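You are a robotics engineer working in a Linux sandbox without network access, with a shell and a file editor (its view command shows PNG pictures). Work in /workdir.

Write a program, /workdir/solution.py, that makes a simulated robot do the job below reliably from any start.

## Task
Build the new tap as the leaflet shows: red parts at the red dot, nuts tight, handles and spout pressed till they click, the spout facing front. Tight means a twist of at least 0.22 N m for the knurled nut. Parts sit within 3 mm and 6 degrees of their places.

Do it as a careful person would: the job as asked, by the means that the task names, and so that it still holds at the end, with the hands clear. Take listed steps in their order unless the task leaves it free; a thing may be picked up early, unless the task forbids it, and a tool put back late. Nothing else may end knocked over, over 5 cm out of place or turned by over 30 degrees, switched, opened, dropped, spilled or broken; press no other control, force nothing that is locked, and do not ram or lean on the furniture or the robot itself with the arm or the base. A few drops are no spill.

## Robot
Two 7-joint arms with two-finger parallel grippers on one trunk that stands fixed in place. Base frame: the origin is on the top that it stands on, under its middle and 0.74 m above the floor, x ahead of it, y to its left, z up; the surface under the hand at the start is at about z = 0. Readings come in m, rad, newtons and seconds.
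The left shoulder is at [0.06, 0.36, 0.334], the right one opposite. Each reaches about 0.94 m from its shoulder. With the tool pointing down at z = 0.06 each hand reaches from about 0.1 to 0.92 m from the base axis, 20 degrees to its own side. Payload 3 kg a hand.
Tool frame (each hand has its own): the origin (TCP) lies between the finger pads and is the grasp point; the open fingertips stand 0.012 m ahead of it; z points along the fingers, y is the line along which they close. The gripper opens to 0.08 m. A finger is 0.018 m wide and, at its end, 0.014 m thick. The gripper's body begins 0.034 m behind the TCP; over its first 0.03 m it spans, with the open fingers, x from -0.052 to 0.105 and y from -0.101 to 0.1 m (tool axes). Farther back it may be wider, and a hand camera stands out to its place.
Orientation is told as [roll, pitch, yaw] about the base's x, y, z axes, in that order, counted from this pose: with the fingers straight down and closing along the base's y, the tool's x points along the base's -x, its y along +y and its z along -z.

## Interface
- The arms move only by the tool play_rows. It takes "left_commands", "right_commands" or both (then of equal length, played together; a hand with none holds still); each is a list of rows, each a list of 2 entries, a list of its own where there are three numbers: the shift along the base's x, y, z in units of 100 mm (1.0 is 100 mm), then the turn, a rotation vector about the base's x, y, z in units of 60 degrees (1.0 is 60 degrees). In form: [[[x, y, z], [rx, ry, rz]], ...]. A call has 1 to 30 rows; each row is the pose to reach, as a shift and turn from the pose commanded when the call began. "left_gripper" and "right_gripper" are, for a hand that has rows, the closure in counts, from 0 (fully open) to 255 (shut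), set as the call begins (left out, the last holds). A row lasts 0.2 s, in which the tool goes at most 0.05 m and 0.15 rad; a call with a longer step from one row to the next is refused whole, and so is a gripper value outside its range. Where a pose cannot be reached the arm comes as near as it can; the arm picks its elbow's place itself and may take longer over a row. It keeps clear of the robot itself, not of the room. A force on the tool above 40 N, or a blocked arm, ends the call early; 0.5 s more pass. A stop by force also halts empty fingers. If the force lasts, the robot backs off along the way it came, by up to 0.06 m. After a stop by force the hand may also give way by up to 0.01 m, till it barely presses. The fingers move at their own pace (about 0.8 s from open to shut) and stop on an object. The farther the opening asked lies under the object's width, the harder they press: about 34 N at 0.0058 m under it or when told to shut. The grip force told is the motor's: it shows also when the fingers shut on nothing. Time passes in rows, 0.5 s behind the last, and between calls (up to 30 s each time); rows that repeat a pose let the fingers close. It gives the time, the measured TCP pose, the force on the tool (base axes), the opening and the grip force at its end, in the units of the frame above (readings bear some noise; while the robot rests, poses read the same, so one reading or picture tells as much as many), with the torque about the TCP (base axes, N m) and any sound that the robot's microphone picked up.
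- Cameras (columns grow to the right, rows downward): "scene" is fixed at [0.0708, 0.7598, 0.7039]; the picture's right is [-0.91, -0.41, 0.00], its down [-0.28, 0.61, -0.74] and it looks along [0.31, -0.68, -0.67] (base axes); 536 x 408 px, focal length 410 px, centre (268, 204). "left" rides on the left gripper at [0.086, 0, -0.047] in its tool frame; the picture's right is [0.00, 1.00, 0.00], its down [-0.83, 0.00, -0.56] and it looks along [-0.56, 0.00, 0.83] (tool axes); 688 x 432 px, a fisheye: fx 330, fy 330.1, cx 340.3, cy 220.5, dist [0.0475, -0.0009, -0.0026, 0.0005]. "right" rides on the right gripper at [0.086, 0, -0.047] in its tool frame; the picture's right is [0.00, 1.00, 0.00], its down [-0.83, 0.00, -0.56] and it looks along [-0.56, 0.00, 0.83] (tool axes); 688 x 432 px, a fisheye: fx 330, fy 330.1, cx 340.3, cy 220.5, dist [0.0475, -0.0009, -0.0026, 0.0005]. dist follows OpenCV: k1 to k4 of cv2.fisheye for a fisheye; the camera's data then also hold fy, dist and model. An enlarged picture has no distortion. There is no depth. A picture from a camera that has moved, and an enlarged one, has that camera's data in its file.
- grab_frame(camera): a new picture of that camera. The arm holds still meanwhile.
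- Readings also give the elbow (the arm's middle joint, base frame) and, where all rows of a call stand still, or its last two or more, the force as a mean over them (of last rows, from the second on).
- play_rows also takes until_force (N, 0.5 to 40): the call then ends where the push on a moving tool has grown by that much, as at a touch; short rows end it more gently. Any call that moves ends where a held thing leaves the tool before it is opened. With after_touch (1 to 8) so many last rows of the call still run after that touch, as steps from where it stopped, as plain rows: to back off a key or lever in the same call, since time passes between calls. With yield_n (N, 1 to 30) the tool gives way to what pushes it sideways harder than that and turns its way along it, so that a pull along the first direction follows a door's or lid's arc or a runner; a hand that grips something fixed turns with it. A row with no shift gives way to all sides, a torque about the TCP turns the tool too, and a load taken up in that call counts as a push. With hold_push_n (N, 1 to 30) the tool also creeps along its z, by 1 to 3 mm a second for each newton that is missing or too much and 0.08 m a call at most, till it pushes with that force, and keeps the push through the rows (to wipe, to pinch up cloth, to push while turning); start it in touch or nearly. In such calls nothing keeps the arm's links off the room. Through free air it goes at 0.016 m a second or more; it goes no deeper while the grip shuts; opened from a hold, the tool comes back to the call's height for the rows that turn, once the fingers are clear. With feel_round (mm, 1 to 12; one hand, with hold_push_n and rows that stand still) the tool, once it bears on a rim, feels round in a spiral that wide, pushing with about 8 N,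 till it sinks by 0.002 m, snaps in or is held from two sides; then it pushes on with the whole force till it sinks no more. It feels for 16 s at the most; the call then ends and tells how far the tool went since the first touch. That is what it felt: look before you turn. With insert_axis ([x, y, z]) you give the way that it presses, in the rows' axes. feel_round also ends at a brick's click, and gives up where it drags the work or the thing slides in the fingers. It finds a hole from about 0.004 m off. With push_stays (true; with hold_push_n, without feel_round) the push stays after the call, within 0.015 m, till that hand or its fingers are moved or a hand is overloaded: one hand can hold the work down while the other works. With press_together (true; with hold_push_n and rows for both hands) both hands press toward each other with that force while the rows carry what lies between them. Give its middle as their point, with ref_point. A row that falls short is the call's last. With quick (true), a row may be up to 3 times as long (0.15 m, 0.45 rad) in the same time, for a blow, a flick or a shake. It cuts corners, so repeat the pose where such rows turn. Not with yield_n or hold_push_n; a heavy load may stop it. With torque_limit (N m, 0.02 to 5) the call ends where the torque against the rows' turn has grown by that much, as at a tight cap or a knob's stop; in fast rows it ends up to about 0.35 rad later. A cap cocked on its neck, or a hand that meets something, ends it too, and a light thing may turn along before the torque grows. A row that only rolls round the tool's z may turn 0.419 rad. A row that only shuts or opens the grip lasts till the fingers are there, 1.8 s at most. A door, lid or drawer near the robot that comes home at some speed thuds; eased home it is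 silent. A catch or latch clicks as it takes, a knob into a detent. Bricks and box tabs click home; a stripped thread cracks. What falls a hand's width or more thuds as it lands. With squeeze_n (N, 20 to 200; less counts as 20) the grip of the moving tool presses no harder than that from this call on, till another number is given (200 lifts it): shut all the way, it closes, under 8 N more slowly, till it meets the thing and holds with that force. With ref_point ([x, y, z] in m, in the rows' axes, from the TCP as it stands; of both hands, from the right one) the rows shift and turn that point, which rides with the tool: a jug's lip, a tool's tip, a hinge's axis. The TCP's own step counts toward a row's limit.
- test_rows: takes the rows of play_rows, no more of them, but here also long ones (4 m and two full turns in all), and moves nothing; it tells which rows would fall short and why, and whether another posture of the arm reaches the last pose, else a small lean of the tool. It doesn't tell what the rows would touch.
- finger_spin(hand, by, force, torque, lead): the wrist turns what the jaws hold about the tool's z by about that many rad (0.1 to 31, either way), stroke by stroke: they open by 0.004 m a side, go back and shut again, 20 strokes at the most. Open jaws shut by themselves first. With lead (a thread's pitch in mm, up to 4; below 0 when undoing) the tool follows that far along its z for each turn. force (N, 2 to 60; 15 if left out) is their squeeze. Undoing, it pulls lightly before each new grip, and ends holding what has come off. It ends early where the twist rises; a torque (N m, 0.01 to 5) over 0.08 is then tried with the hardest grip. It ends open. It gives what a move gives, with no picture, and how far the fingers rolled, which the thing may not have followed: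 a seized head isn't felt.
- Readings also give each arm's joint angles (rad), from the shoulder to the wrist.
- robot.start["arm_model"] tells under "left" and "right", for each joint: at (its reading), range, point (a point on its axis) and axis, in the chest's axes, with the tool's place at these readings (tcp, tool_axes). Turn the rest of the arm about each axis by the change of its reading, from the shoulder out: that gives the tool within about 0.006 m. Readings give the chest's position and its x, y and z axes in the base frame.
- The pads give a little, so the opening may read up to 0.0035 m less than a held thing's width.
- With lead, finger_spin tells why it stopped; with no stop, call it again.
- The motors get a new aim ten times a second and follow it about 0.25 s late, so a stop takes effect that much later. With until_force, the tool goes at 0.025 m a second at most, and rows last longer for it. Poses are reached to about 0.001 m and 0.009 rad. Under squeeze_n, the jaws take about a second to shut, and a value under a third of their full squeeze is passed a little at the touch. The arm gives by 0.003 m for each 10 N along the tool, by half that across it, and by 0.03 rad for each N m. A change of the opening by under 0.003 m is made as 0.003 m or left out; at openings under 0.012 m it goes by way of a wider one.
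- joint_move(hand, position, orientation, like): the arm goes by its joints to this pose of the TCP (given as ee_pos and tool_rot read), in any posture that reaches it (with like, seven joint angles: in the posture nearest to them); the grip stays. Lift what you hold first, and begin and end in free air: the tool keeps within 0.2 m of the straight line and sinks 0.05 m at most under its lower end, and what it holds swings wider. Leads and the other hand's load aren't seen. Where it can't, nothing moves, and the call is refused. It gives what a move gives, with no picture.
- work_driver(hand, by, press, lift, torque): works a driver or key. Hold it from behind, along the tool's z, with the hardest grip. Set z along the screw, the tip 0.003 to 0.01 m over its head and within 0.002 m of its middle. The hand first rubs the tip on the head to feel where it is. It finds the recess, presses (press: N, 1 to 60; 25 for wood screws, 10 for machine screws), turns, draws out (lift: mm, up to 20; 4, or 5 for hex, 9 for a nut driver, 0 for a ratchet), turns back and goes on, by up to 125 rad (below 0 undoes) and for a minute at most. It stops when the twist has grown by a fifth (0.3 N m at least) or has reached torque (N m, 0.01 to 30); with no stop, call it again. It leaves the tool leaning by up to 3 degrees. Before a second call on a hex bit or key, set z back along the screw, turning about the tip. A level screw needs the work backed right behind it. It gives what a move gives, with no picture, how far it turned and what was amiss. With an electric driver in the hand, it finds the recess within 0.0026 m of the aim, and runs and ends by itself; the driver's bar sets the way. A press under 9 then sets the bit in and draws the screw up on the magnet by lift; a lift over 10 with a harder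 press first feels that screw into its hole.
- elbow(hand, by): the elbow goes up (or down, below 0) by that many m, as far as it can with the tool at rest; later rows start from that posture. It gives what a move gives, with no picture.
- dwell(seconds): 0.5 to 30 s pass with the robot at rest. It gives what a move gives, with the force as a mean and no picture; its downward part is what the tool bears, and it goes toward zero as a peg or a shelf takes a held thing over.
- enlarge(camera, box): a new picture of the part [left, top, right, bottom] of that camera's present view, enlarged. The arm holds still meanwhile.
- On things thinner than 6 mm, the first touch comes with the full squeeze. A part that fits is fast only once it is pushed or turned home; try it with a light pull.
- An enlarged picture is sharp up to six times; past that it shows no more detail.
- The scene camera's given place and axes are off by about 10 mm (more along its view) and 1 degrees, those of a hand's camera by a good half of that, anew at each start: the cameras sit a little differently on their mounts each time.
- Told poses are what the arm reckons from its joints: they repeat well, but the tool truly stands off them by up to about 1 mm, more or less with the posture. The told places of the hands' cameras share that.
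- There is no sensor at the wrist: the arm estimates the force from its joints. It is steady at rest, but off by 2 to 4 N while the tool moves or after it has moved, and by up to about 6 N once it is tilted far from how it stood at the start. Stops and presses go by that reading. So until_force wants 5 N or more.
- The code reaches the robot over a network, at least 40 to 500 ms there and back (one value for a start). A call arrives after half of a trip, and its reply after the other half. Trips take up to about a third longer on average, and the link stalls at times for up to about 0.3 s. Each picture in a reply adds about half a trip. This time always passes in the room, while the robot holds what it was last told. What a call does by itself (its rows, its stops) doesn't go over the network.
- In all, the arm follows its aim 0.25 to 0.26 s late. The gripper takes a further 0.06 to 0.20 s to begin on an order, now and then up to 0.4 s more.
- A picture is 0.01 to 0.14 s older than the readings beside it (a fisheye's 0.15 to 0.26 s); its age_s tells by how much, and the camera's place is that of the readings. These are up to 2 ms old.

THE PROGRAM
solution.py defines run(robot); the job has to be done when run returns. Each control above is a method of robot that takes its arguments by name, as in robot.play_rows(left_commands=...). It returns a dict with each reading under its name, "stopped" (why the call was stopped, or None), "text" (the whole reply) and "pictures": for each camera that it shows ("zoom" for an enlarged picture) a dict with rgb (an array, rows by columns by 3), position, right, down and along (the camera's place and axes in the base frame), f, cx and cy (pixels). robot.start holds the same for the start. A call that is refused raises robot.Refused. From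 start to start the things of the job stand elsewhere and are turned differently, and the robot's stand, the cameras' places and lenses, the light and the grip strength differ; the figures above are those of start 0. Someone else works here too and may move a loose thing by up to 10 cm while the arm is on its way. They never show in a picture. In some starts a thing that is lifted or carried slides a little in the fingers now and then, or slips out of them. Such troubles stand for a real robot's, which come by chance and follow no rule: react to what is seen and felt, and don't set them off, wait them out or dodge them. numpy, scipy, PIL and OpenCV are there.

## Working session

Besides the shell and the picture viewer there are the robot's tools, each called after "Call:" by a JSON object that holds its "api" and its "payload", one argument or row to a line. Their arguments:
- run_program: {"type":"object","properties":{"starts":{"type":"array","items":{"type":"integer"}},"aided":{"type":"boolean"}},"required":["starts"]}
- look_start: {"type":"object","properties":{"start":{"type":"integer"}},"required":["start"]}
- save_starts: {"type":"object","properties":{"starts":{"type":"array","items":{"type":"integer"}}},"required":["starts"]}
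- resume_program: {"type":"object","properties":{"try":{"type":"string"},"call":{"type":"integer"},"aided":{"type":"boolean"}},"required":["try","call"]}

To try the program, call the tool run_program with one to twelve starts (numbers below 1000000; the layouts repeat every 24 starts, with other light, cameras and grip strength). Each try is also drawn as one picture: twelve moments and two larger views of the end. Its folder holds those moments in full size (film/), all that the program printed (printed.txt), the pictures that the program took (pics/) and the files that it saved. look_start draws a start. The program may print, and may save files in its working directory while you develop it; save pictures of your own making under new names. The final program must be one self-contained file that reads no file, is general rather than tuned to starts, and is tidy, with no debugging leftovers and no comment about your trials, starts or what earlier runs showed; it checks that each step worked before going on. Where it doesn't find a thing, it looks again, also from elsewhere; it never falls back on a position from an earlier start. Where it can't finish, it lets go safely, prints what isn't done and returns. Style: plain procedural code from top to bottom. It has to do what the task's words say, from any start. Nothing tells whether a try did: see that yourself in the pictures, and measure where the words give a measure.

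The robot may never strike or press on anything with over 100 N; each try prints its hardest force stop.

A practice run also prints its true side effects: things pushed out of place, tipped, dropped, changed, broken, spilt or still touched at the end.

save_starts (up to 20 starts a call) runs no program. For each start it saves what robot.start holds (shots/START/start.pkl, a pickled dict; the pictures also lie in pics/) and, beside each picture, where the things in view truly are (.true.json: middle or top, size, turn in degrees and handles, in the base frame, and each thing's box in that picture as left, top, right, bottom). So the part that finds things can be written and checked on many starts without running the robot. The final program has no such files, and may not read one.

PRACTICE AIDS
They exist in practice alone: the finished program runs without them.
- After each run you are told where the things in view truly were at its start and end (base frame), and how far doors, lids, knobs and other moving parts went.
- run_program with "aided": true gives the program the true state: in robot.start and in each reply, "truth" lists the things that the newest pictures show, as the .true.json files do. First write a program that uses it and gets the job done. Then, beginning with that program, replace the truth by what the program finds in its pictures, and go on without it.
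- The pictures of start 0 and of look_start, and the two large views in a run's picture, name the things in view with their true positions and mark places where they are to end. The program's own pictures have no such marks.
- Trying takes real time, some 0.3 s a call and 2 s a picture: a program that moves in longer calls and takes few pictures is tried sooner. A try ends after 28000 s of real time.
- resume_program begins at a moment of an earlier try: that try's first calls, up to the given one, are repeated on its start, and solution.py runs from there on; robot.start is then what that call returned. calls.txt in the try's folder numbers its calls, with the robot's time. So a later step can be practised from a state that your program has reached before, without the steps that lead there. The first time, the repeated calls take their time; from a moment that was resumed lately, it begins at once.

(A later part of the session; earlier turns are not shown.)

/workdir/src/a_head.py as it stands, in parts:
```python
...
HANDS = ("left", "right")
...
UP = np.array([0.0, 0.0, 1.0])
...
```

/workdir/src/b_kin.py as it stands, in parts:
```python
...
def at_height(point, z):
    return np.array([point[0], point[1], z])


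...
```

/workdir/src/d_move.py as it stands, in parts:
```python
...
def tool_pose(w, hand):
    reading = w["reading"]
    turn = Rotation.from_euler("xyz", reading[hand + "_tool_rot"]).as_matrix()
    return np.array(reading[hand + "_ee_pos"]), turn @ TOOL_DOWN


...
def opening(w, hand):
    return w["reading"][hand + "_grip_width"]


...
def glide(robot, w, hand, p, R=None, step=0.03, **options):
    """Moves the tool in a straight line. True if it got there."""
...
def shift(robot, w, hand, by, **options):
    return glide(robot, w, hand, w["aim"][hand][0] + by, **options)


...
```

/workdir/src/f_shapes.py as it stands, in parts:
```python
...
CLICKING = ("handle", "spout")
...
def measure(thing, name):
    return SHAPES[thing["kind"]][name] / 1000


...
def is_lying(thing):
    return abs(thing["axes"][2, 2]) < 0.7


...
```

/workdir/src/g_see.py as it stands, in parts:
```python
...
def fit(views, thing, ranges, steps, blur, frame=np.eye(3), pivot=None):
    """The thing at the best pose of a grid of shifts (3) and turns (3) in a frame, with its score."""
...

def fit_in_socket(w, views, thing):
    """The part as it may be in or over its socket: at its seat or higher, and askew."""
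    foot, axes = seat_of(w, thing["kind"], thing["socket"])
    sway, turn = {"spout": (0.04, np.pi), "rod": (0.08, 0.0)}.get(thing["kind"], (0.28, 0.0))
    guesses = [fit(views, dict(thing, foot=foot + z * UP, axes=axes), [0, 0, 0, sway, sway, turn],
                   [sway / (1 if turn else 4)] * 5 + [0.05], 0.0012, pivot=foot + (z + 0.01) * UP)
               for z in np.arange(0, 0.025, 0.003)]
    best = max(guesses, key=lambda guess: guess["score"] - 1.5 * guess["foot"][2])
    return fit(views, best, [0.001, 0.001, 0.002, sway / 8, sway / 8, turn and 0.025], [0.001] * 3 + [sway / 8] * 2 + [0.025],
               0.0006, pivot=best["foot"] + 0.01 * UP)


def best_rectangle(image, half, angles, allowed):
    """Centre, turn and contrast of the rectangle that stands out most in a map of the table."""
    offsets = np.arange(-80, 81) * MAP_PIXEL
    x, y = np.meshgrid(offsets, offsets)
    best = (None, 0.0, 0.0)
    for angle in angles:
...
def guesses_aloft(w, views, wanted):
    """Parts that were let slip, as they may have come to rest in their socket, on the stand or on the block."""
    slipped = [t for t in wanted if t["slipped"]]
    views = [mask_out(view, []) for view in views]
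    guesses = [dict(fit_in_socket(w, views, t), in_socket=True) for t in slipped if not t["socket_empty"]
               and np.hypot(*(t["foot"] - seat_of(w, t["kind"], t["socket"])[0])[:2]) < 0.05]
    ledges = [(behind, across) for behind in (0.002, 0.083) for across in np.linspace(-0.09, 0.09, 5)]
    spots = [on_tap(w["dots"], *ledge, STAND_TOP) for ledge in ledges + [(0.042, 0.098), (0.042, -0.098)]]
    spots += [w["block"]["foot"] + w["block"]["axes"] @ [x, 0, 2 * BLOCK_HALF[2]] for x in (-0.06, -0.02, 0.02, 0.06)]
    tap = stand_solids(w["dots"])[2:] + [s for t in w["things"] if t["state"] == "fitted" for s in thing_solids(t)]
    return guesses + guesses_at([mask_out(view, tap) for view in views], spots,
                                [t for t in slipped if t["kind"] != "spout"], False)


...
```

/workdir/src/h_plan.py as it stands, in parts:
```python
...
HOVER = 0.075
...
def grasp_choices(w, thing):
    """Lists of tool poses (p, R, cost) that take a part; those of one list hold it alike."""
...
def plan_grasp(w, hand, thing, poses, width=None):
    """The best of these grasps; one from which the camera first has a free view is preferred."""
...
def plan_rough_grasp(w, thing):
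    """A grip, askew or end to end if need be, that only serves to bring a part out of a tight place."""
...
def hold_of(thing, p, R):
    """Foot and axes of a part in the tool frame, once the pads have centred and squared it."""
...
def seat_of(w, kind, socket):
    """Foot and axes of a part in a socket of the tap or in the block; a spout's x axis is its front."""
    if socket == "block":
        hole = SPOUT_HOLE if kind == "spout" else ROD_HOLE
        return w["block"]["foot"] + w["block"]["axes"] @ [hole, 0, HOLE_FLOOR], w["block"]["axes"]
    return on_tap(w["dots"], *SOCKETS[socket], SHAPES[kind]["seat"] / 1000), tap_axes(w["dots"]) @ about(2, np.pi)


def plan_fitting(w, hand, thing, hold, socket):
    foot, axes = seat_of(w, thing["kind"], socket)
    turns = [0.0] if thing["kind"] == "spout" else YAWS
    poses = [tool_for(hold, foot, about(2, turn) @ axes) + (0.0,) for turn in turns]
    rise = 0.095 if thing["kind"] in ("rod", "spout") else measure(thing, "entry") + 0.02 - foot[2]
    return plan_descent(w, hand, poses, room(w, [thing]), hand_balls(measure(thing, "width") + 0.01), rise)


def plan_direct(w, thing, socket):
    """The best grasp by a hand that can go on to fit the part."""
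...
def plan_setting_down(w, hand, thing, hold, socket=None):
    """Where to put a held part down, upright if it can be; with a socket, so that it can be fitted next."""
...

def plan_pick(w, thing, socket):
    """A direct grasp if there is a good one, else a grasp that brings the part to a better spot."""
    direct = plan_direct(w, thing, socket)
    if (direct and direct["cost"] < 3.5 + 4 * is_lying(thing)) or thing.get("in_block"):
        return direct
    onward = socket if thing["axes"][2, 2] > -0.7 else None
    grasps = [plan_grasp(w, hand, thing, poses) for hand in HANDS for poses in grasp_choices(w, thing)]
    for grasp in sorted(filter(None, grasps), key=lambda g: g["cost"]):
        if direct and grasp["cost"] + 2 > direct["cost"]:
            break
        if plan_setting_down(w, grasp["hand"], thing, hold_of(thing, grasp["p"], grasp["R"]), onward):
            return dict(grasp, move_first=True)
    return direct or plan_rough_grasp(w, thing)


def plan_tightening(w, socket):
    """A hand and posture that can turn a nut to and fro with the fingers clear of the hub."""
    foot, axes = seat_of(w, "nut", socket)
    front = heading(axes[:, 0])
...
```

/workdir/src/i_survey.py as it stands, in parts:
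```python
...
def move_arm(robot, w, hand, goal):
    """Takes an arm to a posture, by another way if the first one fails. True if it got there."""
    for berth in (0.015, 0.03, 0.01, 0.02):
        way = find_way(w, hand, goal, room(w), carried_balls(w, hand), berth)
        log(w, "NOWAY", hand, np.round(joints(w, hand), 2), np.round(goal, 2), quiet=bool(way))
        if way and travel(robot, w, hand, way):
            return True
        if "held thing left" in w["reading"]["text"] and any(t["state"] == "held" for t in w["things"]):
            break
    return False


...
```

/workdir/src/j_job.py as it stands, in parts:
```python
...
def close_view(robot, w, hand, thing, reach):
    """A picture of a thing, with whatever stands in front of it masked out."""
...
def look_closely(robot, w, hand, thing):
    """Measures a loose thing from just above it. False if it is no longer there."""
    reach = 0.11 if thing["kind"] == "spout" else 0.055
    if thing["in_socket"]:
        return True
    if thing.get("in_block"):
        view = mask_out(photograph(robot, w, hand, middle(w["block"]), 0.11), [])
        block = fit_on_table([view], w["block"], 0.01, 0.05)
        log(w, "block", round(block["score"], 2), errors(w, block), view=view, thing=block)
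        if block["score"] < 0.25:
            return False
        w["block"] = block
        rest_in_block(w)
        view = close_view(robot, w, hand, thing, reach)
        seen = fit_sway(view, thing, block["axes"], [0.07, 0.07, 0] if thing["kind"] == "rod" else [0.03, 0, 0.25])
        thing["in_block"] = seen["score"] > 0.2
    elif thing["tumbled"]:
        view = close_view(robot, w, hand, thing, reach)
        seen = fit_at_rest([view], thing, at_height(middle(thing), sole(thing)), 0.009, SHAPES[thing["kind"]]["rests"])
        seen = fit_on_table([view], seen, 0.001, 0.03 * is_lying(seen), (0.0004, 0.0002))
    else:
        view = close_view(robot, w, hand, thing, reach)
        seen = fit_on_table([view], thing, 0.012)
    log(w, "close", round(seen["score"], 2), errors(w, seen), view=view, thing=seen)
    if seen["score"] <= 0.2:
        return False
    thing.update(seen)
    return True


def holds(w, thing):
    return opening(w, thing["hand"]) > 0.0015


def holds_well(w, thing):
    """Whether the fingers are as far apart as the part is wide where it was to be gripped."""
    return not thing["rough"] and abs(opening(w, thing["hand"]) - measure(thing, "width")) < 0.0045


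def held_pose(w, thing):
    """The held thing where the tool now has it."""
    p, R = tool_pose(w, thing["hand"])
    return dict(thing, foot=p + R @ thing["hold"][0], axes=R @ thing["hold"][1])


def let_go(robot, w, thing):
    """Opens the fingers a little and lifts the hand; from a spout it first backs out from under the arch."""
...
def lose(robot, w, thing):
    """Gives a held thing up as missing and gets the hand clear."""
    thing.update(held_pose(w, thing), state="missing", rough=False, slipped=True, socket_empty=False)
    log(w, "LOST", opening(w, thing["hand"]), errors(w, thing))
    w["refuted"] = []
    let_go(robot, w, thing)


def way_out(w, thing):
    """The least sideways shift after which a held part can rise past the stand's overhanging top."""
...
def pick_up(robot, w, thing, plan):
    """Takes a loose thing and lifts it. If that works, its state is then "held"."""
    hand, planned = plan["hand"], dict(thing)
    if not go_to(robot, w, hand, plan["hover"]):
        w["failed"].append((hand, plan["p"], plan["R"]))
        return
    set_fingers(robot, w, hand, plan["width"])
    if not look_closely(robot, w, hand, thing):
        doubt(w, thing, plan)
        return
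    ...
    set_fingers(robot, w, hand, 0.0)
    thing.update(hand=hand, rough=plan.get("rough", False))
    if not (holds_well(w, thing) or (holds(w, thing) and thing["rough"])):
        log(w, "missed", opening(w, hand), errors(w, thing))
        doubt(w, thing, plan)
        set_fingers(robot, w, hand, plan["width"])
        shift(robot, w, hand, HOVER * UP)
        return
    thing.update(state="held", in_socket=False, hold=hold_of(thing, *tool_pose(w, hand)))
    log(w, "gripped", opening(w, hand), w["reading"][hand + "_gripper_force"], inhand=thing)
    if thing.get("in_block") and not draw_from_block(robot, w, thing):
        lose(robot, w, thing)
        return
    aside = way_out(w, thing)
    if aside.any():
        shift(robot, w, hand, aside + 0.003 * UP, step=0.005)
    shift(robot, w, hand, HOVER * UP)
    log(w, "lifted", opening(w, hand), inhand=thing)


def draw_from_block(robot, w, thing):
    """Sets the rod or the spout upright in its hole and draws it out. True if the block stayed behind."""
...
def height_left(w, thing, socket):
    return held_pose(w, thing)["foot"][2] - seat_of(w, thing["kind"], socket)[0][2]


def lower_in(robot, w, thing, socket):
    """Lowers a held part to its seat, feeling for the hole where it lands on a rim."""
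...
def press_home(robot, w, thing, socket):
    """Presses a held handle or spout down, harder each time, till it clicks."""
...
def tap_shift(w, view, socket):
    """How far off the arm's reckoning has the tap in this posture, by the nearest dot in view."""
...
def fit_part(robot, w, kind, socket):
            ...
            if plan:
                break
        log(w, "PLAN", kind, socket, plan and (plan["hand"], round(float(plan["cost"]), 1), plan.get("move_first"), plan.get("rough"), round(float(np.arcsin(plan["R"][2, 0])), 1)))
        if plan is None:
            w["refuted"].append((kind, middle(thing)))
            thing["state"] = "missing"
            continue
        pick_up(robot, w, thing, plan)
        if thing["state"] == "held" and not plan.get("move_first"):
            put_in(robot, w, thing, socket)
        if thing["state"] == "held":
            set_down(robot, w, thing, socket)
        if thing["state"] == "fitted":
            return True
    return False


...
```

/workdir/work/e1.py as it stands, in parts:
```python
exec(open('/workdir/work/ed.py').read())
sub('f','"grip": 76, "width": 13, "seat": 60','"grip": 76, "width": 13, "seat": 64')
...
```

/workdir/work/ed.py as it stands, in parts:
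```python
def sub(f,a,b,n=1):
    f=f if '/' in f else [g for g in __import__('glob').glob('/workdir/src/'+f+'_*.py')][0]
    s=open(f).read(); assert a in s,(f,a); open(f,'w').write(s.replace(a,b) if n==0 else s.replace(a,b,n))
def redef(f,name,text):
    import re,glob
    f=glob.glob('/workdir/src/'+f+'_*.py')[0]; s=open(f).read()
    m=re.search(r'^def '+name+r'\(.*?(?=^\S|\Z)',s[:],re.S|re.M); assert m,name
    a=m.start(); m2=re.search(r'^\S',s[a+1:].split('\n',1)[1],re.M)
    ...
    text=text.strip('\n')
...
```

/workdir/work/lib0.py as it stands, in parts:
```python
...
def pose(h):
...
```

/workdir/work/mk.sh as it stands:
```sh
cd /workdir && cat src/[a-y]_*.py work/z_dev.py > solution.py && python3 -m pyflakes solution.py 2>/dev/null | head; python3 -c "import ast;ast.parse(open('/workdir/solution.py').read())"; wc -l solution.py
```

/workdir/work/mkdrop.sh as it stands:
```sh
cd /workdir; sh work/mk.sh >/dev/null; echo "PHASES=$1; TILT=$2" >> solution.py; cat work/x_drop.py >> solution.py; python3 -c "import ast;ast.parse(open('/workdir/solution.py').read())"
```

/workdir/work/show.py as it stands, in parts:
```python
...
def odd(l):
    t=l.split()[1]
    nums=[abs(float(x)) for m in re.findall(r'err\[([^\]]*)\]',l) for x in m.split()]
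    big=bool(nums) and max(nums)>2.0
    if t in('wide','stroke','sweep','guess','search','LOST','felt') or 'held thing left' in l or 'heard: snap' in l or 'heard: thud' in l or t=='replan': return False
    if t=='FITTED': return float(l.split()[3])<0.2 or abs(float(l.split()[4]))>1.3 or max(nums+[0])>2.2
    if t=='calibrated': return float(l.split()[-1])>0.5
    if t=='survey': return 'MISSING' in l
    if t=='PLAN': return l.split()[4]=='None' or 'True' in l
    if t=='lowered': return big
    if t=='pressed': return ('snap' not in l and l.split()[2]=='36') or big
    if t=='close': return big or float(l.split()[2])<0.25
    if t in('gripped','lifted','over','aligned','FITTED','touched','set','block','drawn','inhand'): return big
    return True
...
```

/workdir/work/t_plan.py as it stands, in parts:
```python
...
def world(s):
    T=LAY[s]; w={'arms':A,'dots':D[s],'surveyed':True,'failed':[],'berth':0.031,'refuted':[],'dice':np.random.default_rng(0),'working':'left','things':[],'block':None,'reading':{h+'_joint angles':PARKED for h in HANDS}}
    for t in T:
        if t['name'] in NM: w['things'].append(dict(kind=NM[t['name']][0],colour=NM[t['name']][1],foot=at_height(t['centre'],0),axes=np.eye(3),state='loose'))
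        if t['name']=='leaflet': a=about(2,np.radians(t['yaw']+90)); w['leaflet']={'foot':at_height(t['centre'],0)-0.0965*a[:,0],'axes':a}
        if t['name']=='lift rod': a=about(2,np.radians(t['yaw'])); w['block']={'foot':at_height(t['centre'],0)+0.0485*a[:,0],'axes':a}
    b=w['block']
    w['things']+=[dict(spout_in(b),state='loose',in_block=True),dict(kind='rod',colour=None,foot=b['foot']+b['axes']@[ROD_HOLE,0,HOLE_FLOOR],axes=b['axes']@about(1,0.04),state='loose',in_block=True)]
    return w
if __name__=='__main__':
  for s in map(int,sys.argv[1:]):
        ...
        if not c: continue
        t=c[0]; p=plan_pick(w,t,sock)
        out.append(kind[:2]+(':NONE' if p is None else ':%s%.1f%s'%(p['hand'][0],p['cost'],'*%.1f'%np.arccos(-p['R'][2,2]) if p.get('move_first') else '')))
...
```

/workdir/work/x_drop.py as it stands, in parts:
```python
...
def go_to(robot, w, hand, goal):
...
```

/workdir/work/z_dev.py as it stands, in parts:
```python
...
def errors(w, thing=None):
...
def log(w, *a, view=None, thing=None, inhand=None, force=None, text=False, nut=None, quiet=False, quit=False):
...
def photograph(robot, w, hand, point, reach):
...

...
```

Call:
{"api": "run_program", "payload": {
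  "starts": [12,17],
  "aided": true
}}

```text
start 12: the program ran to its end; ended at 2901 s after 995 calls; force stops 4, the hardest at 63 N; side effects: none; picture: runs/027_start12/film.png
truly, at the start (base frame, m): red valve middle [0.208, 0.25, 0.03], turned -60.0 degrees; chrome shroud middle [0.147, -0.035, 0.018], turned 8.0 degrees; blue valve middle [0.378, 0.097, 0.03], turned -97.0 degrees; chrome shroud middle [0.459, 0.28, 0.018], turned -118.0 degrees; lift rod middle [0.422, -0.126, 0.046], turned -90.0 degrees; knurled nut middle [0.269, 0.226, 0.008], turned 23.0 degrees; red tap handle middle [0.221, -0.332, 0.016], turned -118.0 degrees; knurled nut middle [0.257, 0.323, 0.008], turned 17.0 degrees; blue tap handle middle [0.285, -0.177, 0.016], turned 107.0 degrees; curved spout middle [0.42, -0.255, 0.083], turned 0.0 degrees; leaflet middle [0.599, -0.005, 0.133], turned -92.0 degrees; parts block middle [0.42, -0.174, 0.014], turned -90.0 degrees
truly, at the end (base frame, m): chrome shroud middle [0.284, -0.04, 0.084], turned -59.0 degrees; blue valve middle [0.284, -0.04, 0.094], turned -86.0 degrees; chrome shroud middle [0.278, 0.063, 0.082], turned -38.0 degrees; lift rod middle [0.234, 0.031, 0.057], turned 47.0 degrees; knurled nut middle [0.284, -0.04, 0.09], turned 62.0 degrees; red tap handle middle [0.278, 0.062, 0.124], turned -167.0 degrees; knurled nut middle [0.279, 0.062, 0.088], turned 114.0 degrees; blue tap handle middle [0.284, -0.04, 0.124], turned 116.0 degrees; curved spout middle [0.037, -0.167, 0.012], turned -133.0 degrees
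GAVE UP nut red
GAVE UP rod rod
GAVE UP spout spout
The tap is built.

start 17: the program ran to its end; ended at 852 s after 225 calls; force stops 0; side effects: none; picture: runs/027_start17/film.png
truly, at the start (base frame, m): red valve middle [0.372, -0.089, 0.03], turned 66.0 degrees; chrome shroud middle [0.458, 0.078, 0.018], turned 76.0 degrees; blue valve middle [0.414, -0.016, 0.03], turned 176.0 degrees; chrome shroud middle [0.115, -0.163, 0.018], turned -72.0 degrees; lift rod middle [0.45, -0.381, 0.046], turned -76.0 degrees; knurled nut middle [0.208, -0.013, 0.008], turned -123.0 degrees; red tap handle middle [0.226, -0.561, 0.016], turned -76.0 degrees; knurled nut middle [0.397, 0.039, 0.008], turned -80.0 degrees; blue tap handle middle [0.395, -0.268, 0.016], turned -115.0 degrees; curved spout middle [0.48, -0.506, 0.083], turned 14.0 degrees; parts block middle [0.46, -0.428, 0.014], turned -76.0 degrees; leaflet middle [0.646, -0.294, 0.133], turned -90.0 degrees
truly, at the end (base frame, m): red valve middle [0.317, -0.175, 0.094], turned 11.0 degrees; chrome shroud middle [0.458, 0.078, 0.018], turned 76.0 degrees; blue valve middle [0.322, -0.268, 0.109], turned 102.0 degrees; chrome shroud middle [0.115, -0.163, 0.018], turned -72.0 degrees; lift rod middle [0.45, -0.381, 0.046], turned -76.0 degrees; knurled nut middle [0.208, -0.013, 0.008], turned -123.0 degrees; red tap handle middle [0.226, -0.561, 0.016], turned -76.0 degrees; knurled nut middle [0.397, 0.039, 0.008], turned -80.0 degrees; blue tap handle middle [0.395, -0.268, 0.016], turned -115.0 degrees; curved spout middle [0.48, -0.506, 0.083], turned 14.0 degrees
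GAVE UP valve blue
Not done: valve blue, nut red, nut blue, shroud red, shroud blue, handle red, handle blue, rod rod, spout spout
```

```bash
cd /workdir && python3 work/show.py 027 50 115 | grep -v DROP
```

```text
== 027_start12
[valve red] 87 REFUSED right [ 1.4 -0.22 -0.3 2.66 -0.1 0.7 -3.3 ] [ 1.41 0.53 -0.08 1.92 0.06 0.69 -1.9 ]
[valve blue] 183 FOUND 0.5 err[ 1.4 0.7 -3. ] tilt18/18.9 ([0.28, -0.033, 0.109], -46.0, 18)
[valve blue] 200 gripped 0.0133 45.1 hand:err[ 0.4 -0.4 -3.3] tilt15/16.6
[valve blue] 201 lifted 0.0129 hand:err[ 0.4 -0.1 -3.2] tilt12/16.8
[valve blue] 205 over [-0. -0.3 0. ] hand:err[ 0.8 0.4 -3.5] tilt5/0.1 #13
[valve blue] 207 aligned hand:err[ 0.8 0.2 -3.9] tilt5/0.1
[valve blue] 209 lowered 24.2 hand:err[-0. 0.5 -3.2] tilt2/0.1
[valve blue] 217 lowered 3.5 hand:err[-0.3 0.7 -2.5] tilt1/0.6
[nut red] 248 FOUND 0.49 err[ 0.9 -0.3 2. ] tilt0/2.0 ([0.279, 0.062, 0.09], -43.0, 0)
[nut red] 278 !! right [0.279 0.061 0.101] stops so far: 1, the hardest at 49 N stopped in row 2 (right hand): the force on t
[nut red] 278 lifted 0.0343 hand:err[ 0.7 0.4 -2.4] tilt0/1.1
[nut red] 281 !! right [0.281 0.069 0.119] stops so far: 2, the hardest at 63 N stopped (right hand): the force on the tool p
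[nut red] 290 FOUND 0.57 err[0.8 0.6 1. ] tilt0/2.0 ([0.279, 0.062, 0.09], -70.0, 0)
[nut red] 319 lifted 0.0 hand:err[ 1. 1.1 -62.5] tilt0/1.6
[nut red] 434 set down err[0. 4. 0.5]
[nut red] 449 missed 0.0122 err[ 0.6 0.6 -14. ] tilt0/7.2
[nut red] 920 lowered 11.5 hand:err[0.4 0.2 2.5] tilt0/0.6
[nut red] 1806 lowered 7.9 hand:err[0.4 0.1 5.1] tilt1/1.3
[nut red] 1910 GAVEUP nut red
[shroud red] 1962 FOUND 0.5 err[ 0.8 0.7 -1. ] ([0.279, 0.062, 0.082], -132.0, 0)
[shroud blue] 2044 FOUND 0.43 err[-0.3 1.5 4. ] tilt12/6.3 ([0.283, -0.04, 0.092], 1.0, 12)
[shroud blue] 2083 gripped 0.0436 45.0 hand:err[-0.6 0.7 5.9] tilt5/0.2
[shroud blue] 2084 lifted 0.0436 hand:err[0.2 1. 6.2] tilt4/0.1
[shroud blue] 2087 over [0.1 0. 0. ] hand:err[0.2 0.4 5.6] tilt4/0.3 #77
[shroud blue] 2089 aligned hand:err[ 0.2 -0. 5.9] tilt4/0.2
[shroud blue] 2093 lowered 26.7 hand:err[0.2 0.7 6.3] tilt4/0.3
[shroud blue] 2113 lowered -4.0 hand:err[0.3 0.1 6. ] tilt0/2.1
[handle red] 2155 FOUND 0.52 err[ 0.8 0.7 -0.5] ([0.279, 0.062, 0.125], 149.0, 0)
[handle blue] 2217 FOUND 0.01 err[-218. 123.7 -104.2] tilt90/20.1 ([0.063, 0.081, 0.022], 22.0, 90)
[handle blue] 2230 missed 0.0062 err[-218. 123.7 -104.2] tilt90/20.1
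[handle blue] 2253 FOUND 0.35 err[ 1. -1. 0.5] tilt90/90.0 ([0.063, 0.081, 0.022], 22.0, 90)
[handle blue] 2253 PLAN handle blue ('right', 2.9, True, True, -0.4)
[handle blue] 2289 REFUSED right [-0.09 0.22 1.39 2.39 -0.77 0.93 -2.96] [ 0.51 0.61 1.06 2.26 -0.6 1.1 -2.75]
[handle blue] 2301 !! right [0.099 0.093 0.128] right hand out of reach, approached as far as the arm can: row 20 (row 20: the ar
[handle blue] 2301 REFUSED right [ 0.35 0.57 1.17 2.28 -0.68 1.09 -2.76] [ 0.51 0.61 1.06 2.26 -0.6 1.1 -2.75]
[handle blue] 2303 !! right [0.099 0.093 0.128] right hand out of reach, approached as far as the arm can: row 4 (row 4: the arm 
[handle blue] 2307 PLAN handle blue ('right', 3.0, True, True, -0.4)
[handle blue] 2336 gripped 0.0309 44.7 hand:err[-2.5 -1.3 -0.5] tilt90/90.0
[handle blue] 2338 lifted 0.0309 hand:err[-2.9 -1.6 -0.5] tilt90/90.0
[handle blue] 2350 set down err[27. -7. 0.5] tilt90/90.0
[handle blue] 2354 close 0.04 err[12.7 -6.5 0.5] tilt90/90.0 #93
[handle blue] 2376 lifted 0.0423 hand:err[0.4 1.4 2.1] tilt90/89.8
== 027_start17
[valve red] 128 FOUND 0.49 err[-0.8 -0.5 1. ] ([0.317, -0.176, 0.094], 101.0, 0)
[valve blue] 188 FOUND 0.04 err[ 4.2 9.7 16.3] tilt23/10.2 ([0.322, -0.267, 0.109], 102.0, 23)
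[valve blue] 205 descent failed [-0. -1. 47.] stopped in row 2 (left hand): the force on the tool changed by as much as was aske
[valve blue] 266 notfound 0.04 err[ 4.2 8.7 16.3] tilt22/10.2 ([0.322, -0.268, 0.109], 102.0, 22)
[valve blue] 360 notfound 0.04 err[ 4.2 8.7 16.3] tilt22/10.2 ([0.322, -0.268, 0.109], 102.0, 22)
[valve blue] 819 GAVEUP valve blue
```

```bash
cd /workdir && sed -n '/PLAN rod/,$p' runs/027_start12/log.txt | sed 's/  */ /g' | grep -v "wide\|search" | awk '{k=$2 $3; if($2=="guess"||$2=="notfound"||$2=="FOUND"||$2=="NOWAY"||$2=="REFUSED"||$2=="!!"){c[k]++; if(c[k]>4) next}; print}' | cut -c1-115 | sed -n '5,50p'
```

```text
2410 drawn 0.46 err[ 0.4 -0.4 0. ] yaw-90.0/-89.8 hand:err[-0.2 0.1 0.5] #101
2412 lifted 0.0129 hand:err[ 0.7 -0.1 -0.4]
2415 DROP hover [0.3 0.014 0.232]
2418 !! right [0.3 0.014 0.232] heard: thud stops so far: 4, the hardest at 63 N
2418 LOST 0.0 err[ -65.7 17.7 -141.6] tilt60/0.3
2425 guess rod 0.44 err[-77.8 41.7 1.7] tilt60/86.0 0.05 True
2425 guess rod 0.44 err[-77.9 41.8 1.7] tilt60/86.0 0.05 False
2425 guess rod 0.36 err[-145.5 232.3 23.7] tilt60/86.0 0.028 True
2425 guess rod 0.36 err[-145.4 234. 23.7] tilt60/86.0 0.028 True
2425 FOUND 0.44 err[-77.8 41.7 1.7] tilt60/86.0 ([0.234, 0.031, 0.057], 47.0, 60)
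2425 PLAN rod rod None
2460 FOUND 0.36 err[-145.4 243. 23.7] tilt60/86.0 ([0.234, 0.031, 0.057], 47.0, 60)
2460 PLAN rod rod ('right', 3.3, True, True, 0.4)
2498 close 0.27 err[-145.4 229.5 23.7] tilt60/86.0 #106
2498 replan
2498 PLAN rod rod ('right', 4.2, None, None, 0.6)
2505 close 0.22 err[-148. 243.2 23.7] tilt60/86.0 #107
2505 replan
2505 PLAN rod rod ('right', 3.2, True, True, 0.4)
2516 close 0.25 err[-146. 233.8 23.7] tilt60/86.0 #108
2516 replan
2516 PLAN rod rod ('right', 4.2, None, None, 0.6)
2523 close 0.2 err[-152.3 223.7 23.7] tilt60/86.0 #109
2523 replan
2523 PLAN rod rod ('right', 3.9, None, None, 0.6)
2527 close 0.25 err[-148.8 237.6 23.7] tilt60/86.0 #110
2527 replan
2527 PLAN rod rod ('right', 3.2, True, True, 0.4)
2538 close 0.27 err[-146.2 224.9 23.7] tilt60/86.0 #111
2538 replan
2538 PLAN rod rod ('right', 4.3, None, None, 0.4)
2545 close 0.21 err[-152.2 224.1 23.7] tilt60/86.0 #112
2551 missed 0.0 err[-152.2 224.1 23.7] tilt60/86.0
2559 FOUND 0.4 err[-77.8 42.4 1.7] tilt60/86.0 ([0.234, 0.031, 0.057], 47.0, 60)
2559 PLAN rod rod None
2594 FOUND 0.39 err[-75.6 1.9 1.7] tilt60/86.0 ([0.234, 0.031, 0.057], 47.0, 60)
2594 PLAN rod rod None
2628 FOUND 0.34 err[-146.8 227.8 23.7] tilt60/86.0 ([0.234, 0.031, 0.057], 47.0, 60)
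2628 PLAN rod rod ('left', 2.2, True, True, 0.0)
2666 close 0.16 err[-152.1 234.9 23.7] tilt60/86.0 #119
2673 FOUND 0.27 err[-229.3 252. 51.7] tilt60/86.0 ([0.234, 0.031, 0.057], 47.0, 60)
2673 PLAN rod rod None
2708 FOUND 0.3 err[-128. 91.6 51.7] tilt60/86.0 ([0.234, 0.031, 0.057], 47.0, 60)
2708 PLAN rod rod None
2743 FOUND 0.38 err[-220.3 301.4 23.7] tilt60/86.0 ([0.234, 0.031, 0.057], 47.0, 60)
2743 PLAN rod rod ('right', 3.8, None, None, 0.8)
```

```bash
cd /workdir && sed -n '/PLAN spout/,$p' runs/027_start12/log.txt | sed 's/  */ /g' | grep -v "wide\|search" | awk '{k=$2; if($2=="guess"||$2=="notfound"||$2=="FOUND"||$2=="NOWAY"||$2=="REFUSED"||$2=="!!"||$2=="PLAN"){c[k]++; if(c[k]>4) next}; print}' | cut -c1-125 | sed -n '7,24p'; grep '!!' runs/027_start12/log.txt | grep "force on" | cut -c1-90
```

```text
2820 DROP hover [0.272 0.013 0.281]
2822 LOST 0.0 err[-198.5 -176.4 -226.6] tilt92/0.1 yaw-223.0/-177.2
2830 guess spout 0.24 err[-7. 2.2 -0.6] tilt92/91.5 yaw-223.0/-23.3 -0.0 True
2830 guess spout 0.24 err[-7. 2.2 -0.6] tilt92/91.5 yaw-223.0/-23.3 -0.0 True
2830 guess spout 0.24 err[-7. 2.2 -0.6] tilt92/91.5 yaw-223.0/-23.3 -0.0 True
2830 guess spout 0.24 err[-7. 2.2 -0.6] tilt92/91.5 yaw-223.0/-23.3 -0.0 True
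2830 FOUND 0.24 err[-7. 2.2 -0.6] tilt92/91.5 yaw-223.0/-23.3 ([0.037, -0.167, 0.012], -133.0, 92)
2830 PLAN spout spout ('left', 0.1, True, True, 0.0)
2865 close 0.37 err[ 0.5 -1.6 -0.6] tilt92/91.5 yaw-223.0/-43.6 #133
2865 replan
2865 PLAN spout spout ('left', 3.4, True, None, 0.6)
2865 NOWAY left [ 1.56 0.36 -0.04 2.3 0.03 0.49 -0.48] [ 2.77 0.9 -1.06 2.04 0.45 1.19 -0.92]
2865 NOWAY left [ 1.56 0.36 -0.04 2.3 0.03 0.49 -0.48] [ 2.77 0.9 -1.06 2.04 0.45 1.19 -0.92]
2865 NOWAY left [ 1.56 0.36 -0.04 2.3 0.03 0.49 -0.48] [ 2.77 0.9 -1.06 2.04 0.45 1.19 -0.92]
2865 NOWAY left [ 1.56 0.36 -0.04 2.3 0.03 0.49 -0.48] [ 2.77 0.9 -1.06 2.04 0.45 1.19 -0.92]
2865 PLAN spout spout ('left', 6.4, True, None, 0.6)
2865 GAVEUP spout spout
278 !! right [0.279 0.061 0.101] stops so far: 1, the hardest at 49 N stopped in row 2 (ri
281 !! right [0.281 0.069 0.119] stops so far: 2, the hardest at 63 N stopped (right hand)
850 !! right [0.276 0.06  0.112] the right tool went since the first touch: [-0.006, -0.00
1396 !! right [0.277 0.06  0.111] the right tool went since the first touch: [-0.0013, -0.
```

```bash
cd /workdir && cat > /tmp/e8.py <<'EOF'
exec(open('/workdir/work/ed.py').read())
redef('h','plan_pick','''
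def plan_pick(w, thing, socket):
    """A direct grasp if there is a good one, else a grasp that brings the part to a better spot."""
    best = plan_direct(w, thing, socket)
    if (best and best["cost"] < 3.5 + 3 * is_lying(thing)) or thing["in_block"]:
        return best
    onward = socket if thing["axes"][2, 2] > -0.7 else None
    grasps = [plan_grasp(w, hand, thing, poses) for hand in HANDS for poses in grasp_choices(w, thing)]
    for grasp in sorted(filter(None, grasps), key=lambda g: g["cost"]):
        if best and grasp["cost"] + 2 > best["cost"]:
            break
        if plan_setting_down(w, grasp["hand"], thing, hold_of(thing, grasp["p"], grasp["R"]), onward):
            best = dict(grasp, move_first=True)
    if best and best["cost"] < 5 - 2.5 * is_lying(thing):
        return best
    rough = plan_rough_grasp(w, thing)
    return rough if rough and (not best or rough["cost"] + 2 < best["cost"]) else best
''')
redef('g','fit_in_socket','''
def fit_in_socket(w, views, thing):
    """The part as it may be in or over its socket: at its seat or higher, and askew."""
    foot, axes = seat_of(w, thing["kind"], thing["socket"])
    sway = {"spout": 0.04, "rod": 0.08, "valve": 0.48}.get(thing["kind"], 0.28)
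    step, turn = min(sway / 2, 0.06), np.pi * (thing["kind"] == "spout")

    def fit_from(pose, ranges, steps, blur):
        pivot = at_height(pose["foot"], min(pose["foot"][2] + 0.01, measure(thing, "entry") - 0.002))
        return fit(views, pose, ranges, steps, blur, pivot=pivot)

    guesses = [fit_from(dict(thing, foot=foot + z * UP, axes=axes), [0, 0, 0, sway, sway, turn], [step] * 5 + [0.06], 0.0012)
               for z in np.arange(0, 0.025, 0.006 if turn else 0.003)]
    best = max(guesses, key=lambda guess: guess["score"] - 1.5 * guess["foot"][2])
    fine = [0.001, 0.001, 0.001, step / 2, step / 2, 0.03]
    return fit_from(best, np.multiply(fine, [1, 1, 2, 1, 1, turn > 0]), fine, 0.0006)
''')
sub('g','''[t for t in slipped if t["kind"] != "spout"]''','''[t for t in slipped if t["kind"] not in ("rod", "spout")]''')
sub('i','''        if "held thing left" in w["reading"]["text"] and any(t["state"] == "held" for t in w["things"]):
            break''','''        if way and w["reading"].get("stopped"):
            break''')
sub('j','''    thing.update(state="held", in_socket=False, hold=hold_of(thing, *tool_pose(w, hand)))
    log(w, "gripped", opening(w, hand), w["reading"][hand + "_gripper_force"], inhand=thing)
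    if thing.get("in_block") and not draw_from_block(robot, w, thing):
        lose(robot, w, thing)
        return
    aside = way_out(w, thing)
    if aside.any():
        shift(robot, w, hand, aside + 0.003 * UP, step=0.005)
    shift(robot, w, hand, HOVER * UP)
    log(w, "lifted", opening(w, hand), inhand=thing)
''','''    thing.update(state="held", hold=hold_of(thing, *tool_pose(w, hand)))
    log(w, "gripped", opening(w, hand), w["reading"][hand + "_gripper_force"], inhand=thing)
    if thing["in_socket"]:
        if height_left(w, thing, thing["socket"]) > 0.005 or thing["kind"] == "spout":
            draw_from_socket(robot, w, thing)
    elif thing["in_block"] and not draw_from_block(robot, w, thing):
        lose(robot, w, thing)
    else:
        aside = way_out(w, thing)
        if aside.any():
            shift(robot, w, hand, aside + 0.003 * UP, step=0.005)
        shift(robot, w, hand, HOVER * UP)
        log(w, "lifted", opening(w, hand), inhand=thing)
        if w["reading"]["stopped"] or not holds(w, thing):
            lose(robot, w, thing)


def draw_from_socket(robot, w, thing):
    """Lifts a held part gently clear of its socket, and lets go of it if it sticks."""
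    height = measure(thing, "entry") + 0.025 - held_pose(w, thing)["foot"][2]
    thing["in_socket"] = False
    if not (shift(robot, w, thing["hand"], height * UP, step=0.005, until_force=15) and holds(w, thing)):
        lose(robot, w, thing)
''')
sub('j','''    """Takes a loose thing and lifts it. If that works, its state is then "held"."""''','''    """Grips a loose thing and, unless it sits in its socket, lifts it. If that works it is then "held"."""''')
redef('j','put_in','''
def bring_over(robot, w, thing, socket):
    """Carries a held part to just above its socket. True if it is there."""
    hand = thing["hand"]
    plan = holds_well(w, thing) and plan_fitting(w, hand, thing, thing["hold"], socket)
    if not (plan and go_to(robot, w, hand, plan["hover"]) and holds_well(w, thing)):
        return False
    foot = seat_of(w, thing["kind"], socket)[0]
    view = photograph(robot, w, hand, foot + 0.04 * UP, 0.12)
    correction = tap_shift(w, view, socket)
    log(w, "over", np.round(correction * 1000, 1), view=view, thing=held_pose(w, thing), inhand=thing)
    glide(robot, w, hand, plan["p"] + correction + (measure(thing, "entry") + 0.006 - foot[2]) * UP, step=0.005, until_force=8)
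    log(w, "aligned", inhand=thing)
    return True


def put_in(robot, w, thing, socket):
    """Seats a part that is held over its socket. If it is then seen in its place, it is "fitted"."""
    w["clicked"] = False
    if lower_in(robot, w, thing, socket) and (thing["kind"] not in CLICKING or press_home(robot, w, thing, socket)):
        foot, axes = seat_of(w, thing["kind"], socket)
        thing.update(state="fitted", foot=foot, axes=axes, in_socket=False)
        let_go(robot, w, thing)
        view = close_view(robot, w, thing["hand"], thing, 0.11 if thing["kind"] == "spout" else 0.06)
        seen = fit_in_socket(w, [view], thing)
        log(w, "FITTED", thing["kind"], round(seen["score"], 2), 0, errors(w, thing), view=view, thing=seen)
        if seen["score"] < 0.17:
            thing.update(state="missing", slipped=True, socket_empty=False)
    elif holds_well(w, thing):
        draw_from_socket(robot, w, thing)
    else:
        lose(robot, w, thing)
''')
sub('j','''        if thing["state"] == "held" and not plan.get("move_first"):
            put_in(robot, w, thing, socket)''','''        if thing["state"] == "held" and (thing["in_socket"] or (
                not plan.get("move_first") and bring_over(robot, w, thing, socket))):
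            put_in(robot, w, thing, socket)''')
sub('j','rough=False, slipped=True, socket_empty=False)','rough=False, slipped=True, in_socket=False, socket_empty=False)')
import re,glob
for f in glob.glob('/workdir/src/*.py'):
    s=open(f).read(); open(f,'w').write(s.replace('.get("in_block")','["in_block"]'))
sub('/workdir/work/t_plan.py',"    return w\n","    for t in w['things']: t.update({k:t.get(k,False) for k in('in_block','in_socket','rough')})\n    return w\n")
EOF
python3 /tmp/e8.py; sh work/mkdrop.sh '{k:["mid","hover"] if k not in("rod","spout") else ["lift"] for k in SHAPES}' 0.1
```

```text
(no output)
```

Call:
{"api": "run_program", "payload": {
  "starts": [17,18],
  "aided": true
}}

```text
start 17: the program ran to its end; ended at 2197 s after 895 calls; force stops 0; side effects: none; picture: runs/028_start17/film.png
truly, at the start (base frame, m): red valve middle [0.372, -0.089, 0.03], turned 66.0 degrees; chrome shroud middle [0.458, 0.078, 0.018], turned 76.0 degrees; blue valve middle [0.414, -0.016, 0.03], turned 176.0 degrees; chrome shroud middle [0.115, -0.163, 0.018], turned -72.0 degrees; lift rod middle [0.45, -0.381, 0.046], turned -76.0 degrees; knurled nut middle [0.208, -0.013, 0.008], turned -123.0 degrees; red tap handle middle [0.226, -0.561, 0.016], turned -76.0 degrees; knurled nut middle [0.397, 0.039, 0.008], turned -80.0 degrees; blue tap handle middle [0.395, -0.268, 0.016], turned -115.0 degrees; curved spout middle [0.48, -0.506, 0.083], turned 14.0 degrees; parts block middle [0.46, -0.428, 0.014], turned -76.0 degrees; leaflet middle [0.646, -0.294, 0.133], turned -90.0 degrees
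truly, at the end (base frame, m): red valve middle [0.316, -0.176, 0.094], turned -56.0 degrees; chrome shroud middle [0.316, -0.175, 0.084], turned -31.0 degrees; blue valve middle [0.322, -0.277, 0.094], turned 120.0 degrees; chrome shroud middle [0.322, -0.277, 0.084], turned -42.0 degrees; lift rod middle [0.296, -0.382, 0.005], turned 65.0 degrees; knurled nut middle [0.322, -0.277, 0.09], turned 155.0 degrees; red tap handle middle [0.316, -0.176, 0.124], turned -57.0 degrees; knurled nut middle [0.317, -0.175, 0.09], turned -170.0 degrees; blue tap handle middle [0.322, -0.277, 0.124], turned 129.0 degrees; curved spout middle [0.466, 0.021, 0.012], turned 98.0 degrees
GAVE UP rod rod
GAVE UP spout spout
The tap is built.

start 18: the program ran to its end; ended at 626 s after 184 calls; force stops 0; side effects: none; picture: runs/028_start18/film.png
truly, at the start (base frame, m): red valve middle [0.207, 0.131, 0.03], turned 47.0 degrees; chrome shroud middle [0.427, 0.377, 0.018], turned -53.0 degrees; blue valve middle [0.138, 0.117, 0.03], turned -31.0 degrees; chrome shroud middle [0.411, 0.16, 0.018], turned 103.0 degrees; lift rod middle [0.453, -0.096, 0.046], turned -117.0 degrees; knurled nut middle [0.344, 0.369, 0.008], turned -105.0 degrees; red tap handle middle [0.18, -0.128, 0.016], turned -64.0 degrees; knurled nut middle [0.318, 0.567, 0.008], turned 74.0 degrees; blue tap handle middle [0.233, -0.041, 0.016], turned -63.0 degrees; curved spout middle [0.393, -0.211, 0.083], turned -27.0 degrees; leaflet middle [0.603, 0.177, 0.133], turned -86.0 degrees; parts block middle [0.43, -0.139, 0.014], turned -117.0 degrees
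truly, at the end (base frame, m): red valve middle [0.282, 0.178, 0.094], turned -13.0 degrees; chrome shroud middle [0.427, 0.377, 0.018], turned -53.0 degrees; blue valve middle [0.138, 0.117, 0.03], turned -31.0 degrees; chrome shroud middle [0.411, 0.16, 0.018], turned 103.0 degrees; lift rod middle [0.453, -0.096, 0.046], turned -117.0 degrees; knurled nut middle [0.344, 0.369, 0.008], turned -105.0 degrees; red tap handle middle [0.18, -0.128, 0.016], turned -64.0 degrees; knurled nut middle [0.318, 0.567, 0.008], turned 74.0 degrees; blue tap handle middle [0.233, -0.041, 0.016], turned -63.0 degrees; curved spout middle [0.393, -0.211, 0.083], turned -27.0 degrees
GAVE UP valve red
Not done: valve red, valve blue, nut red, nut blue, shroud red, shroud blue, handle red, handle blue, rod rod, spout spout
```

```bash
cd /workdir && sed -i 's/max(nums)>2.0/max(nums)>3.0/' work/show.py; python3 work/show.py 028 50 105
```

```text
== 028_start17
[valve red] 118 DROP mid [ 0.32 -0.172 0.192]
[valve red] 130 FOUND 0.45 err[ 0.5 -0. -0.4] tilt80/79.0 ([0.199, -0.272, 0.014], -31.0, 80)
[valve red] 130 PLAN valve red ('left', 1.0, True, True, 0.0)
[valve red] 130 REFUSED left [ 1.12 0.19 0. 1.86 -0.12 1.36 -0.36] [ 1.29 0.59 0.05 1.88 -0.04 0.67 -0.82]
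[valve red] 179 set down err[-5. 2. -1.4] tilt81/79.0
[valve blue] 238 DROP hover [ 0.324 -0.275 0.143]
[valve blue] 249 FOUND 0.4 err[-1. -0.1 -0.4] tilt80/79.0 ([0.289, -0.359, 0.014], -94.0, 80)
[valve blue] 249 PLAN valve blue ('left', 5.2, True, True, 0.0)
[valve blue] 285 lifted 0.0391 hand:err[ 26.2 -37.5 -74.3] tilt83/78.8
[valve blue] 301 FOUND 0.42 err[-0.2 -0. -0.4] tilt81/79.0 ([0.337, -0.392, 0.014], 20.0, 81)
[valve blue] 301 PLAN valve blue ('left', 1.6, True, None, 0.2)
[valve blue] 352 set down err[ 9. -2. -0.4] tilt80/79.0
[valve blue] 381 lifted 0.0 hand:err[-12.2 -48.5 -76.6] tilt91/78.9
[nut red] 445 DROP mid [ 0.38 -0.058 0.142]
[nut red] 456 FOUND 0.58 notruth None
[nut red] 456 PLAN nut red ('left', 1.1, True, None, -0.5)
[nut red] 502 set down err[ 1. 5. -1.] tilt90/90.0
[nut blue] 559 DROP mid [ 0.241 -0.092 0.128]
[nut blue] 570 FOUND 0.66 err[-1. -0.7 0.5] ([0.247, -0.078, 0.008], -125.0, 0)
[shroud red] 624 DROP mid [ 0.348 -0.144 0.206]
[shroud red] 635 FOUND 0.44 err[-0. -0. 0.] ([0.474, -0.016, 0.018], 66.0, 0)
[shroud blue] 711 DROP hover [ 0.323 -0.276 0.171]
[shroud blue] 722 FOUND 0.53 err[-0.3 -0.1 0. ] ([0.322, -0.277, 0.084], -42.0, 0)
[handle red] 794 DROP hover [ 0.316 -0.176 0.16 ]
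[handle red] 804 FOUND 0.55 err[-0.6 -0.4 -0.5] tilt0/2.4 ([0.317, -0.175, 0.125], -24.0, 0)
[handle blue] 863 DROP mid [ 0.354 -0.276 0.176]
[handle blue] 874 FOUND 0.02 err[ 121.9 5.7 -106.1] tilt180/19.0 ([0.444, -0.274, 0.016], -50.0, 180)
[handle blue] 889 missed 0.007 err[ 121.9 5.7 -106.1] tilt180/19.0
[handle blue] 915 FOUND 0.15 err[ 1.3 -1. 0.5] tilt180/180.0 ([0.444, -0.274, 0.016], -50.0, 180)
[handle blue] 915 PLAN handle blue ('left', 0.9, True, None, -0.4)
[handle blue] 963 set down err[ 4. 21. 0.5] tilt90/90.0
[handle blue] 973 close 0.08 err[-1.7 8.2 0.5] tilt90/90.0 #63
[rod rod] 1044 DROP lift [ 0.448 -0.381 0.195]
[rod rod] 1056 FOUND 0.43 err[-4.5 4. -0.3] tilt86/86.0 ([0.296, -0.382, 0.005], 65.0, 86)
[rod rod] 1056 PLAN rod rod ('left', 6.3, True, True, 0.0)
[rod rod] 1086 PLAN rod rod None
[rod rod] 1108 FOUND 0.44 err[ 0. 0.3 -0.3] tilt86/86.0 ([0.296, -0.382, 0.005], 65.0, 86)
[rod rod] 1272 close 0.12 err[-192.7 -2.3 -0.3] tilt86/86.0 #85
[rod rod] 1310 GAVEUP rod rod
[spout spout] 1354 DROP lift [ 0.47 -0.466 0.244]
[spout spout] 1452 FOUND 0.48 err[-0.8 -0.8 -0.6] tilt92/91.5 yaw-19.0/161.6 ([0.476, -0.812, 0.012], 71.0, 92)
[spout spout] 1452 PLAN spout spout ('right', 0.1, True, None, 0.0)
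[spout spout] 1512 PLAN spout spout ('right', 0.0, True, None, 0.0)
[spout spout] 1523 gripped 0.0185 42.4 hand:err[-3.2 -0.5 -0.6] tilt93/91.5 yaw38.0/-122.8
[spout spout] 1601 lifted 0.0185 hand:err[-3.1 -0. -0.4] tilt92/91.6 yaw18.0/-155.2
[spout spout] 1720 close 0.4 err[ 1. -3.2 -0.6] tilt92/91.5 yaw26.0/-154.5 #110
[spout spout] 1771 close 0.41 err[ 0.8 -3.2 -0.6] tilt92/91.5 yaw26.0/-154.4 #112
[spout spout] 2008 gripped 0.0185 41.9 hand:err[-3.2 0.9 -0.6] tilt93/91.5 yaw7.0/-152.1
[spout spout] 2111 lifted 0.0185 hand:err[-3.3 0.3 0.4] tilt93/91.5 yaw4.0/-152.2
[spout spout] 2193 GAVEUP spout spout
== 028_start18
[valve red] 106 DROP hover [0.281 0.203 0.142]
[valve red] 116 FOUND 0.12 err[ -0.1 -22.7 -16.9] tilt96/5.2 ([0.282, 0.178, 0.094], -13.0, 96)
[valve red] 129 missed 0.0 err[ -0.1 -22.7 -16.9] tilt96/5.2
[valve red] 172 notfound 0.12 err[ -0.1 -22.7 -16.9] tilt96/5.2 ([0.282, 0.178, 0.094], -13.0, 96)
[valve red] 248 notfound 0.12 err[ -0.1 -22.7 -16.9] tilt96/5.2 ([0.282, 0.178, 0.094], -13.0, 96)
[valve red] 593 GAVEUP valve red
```

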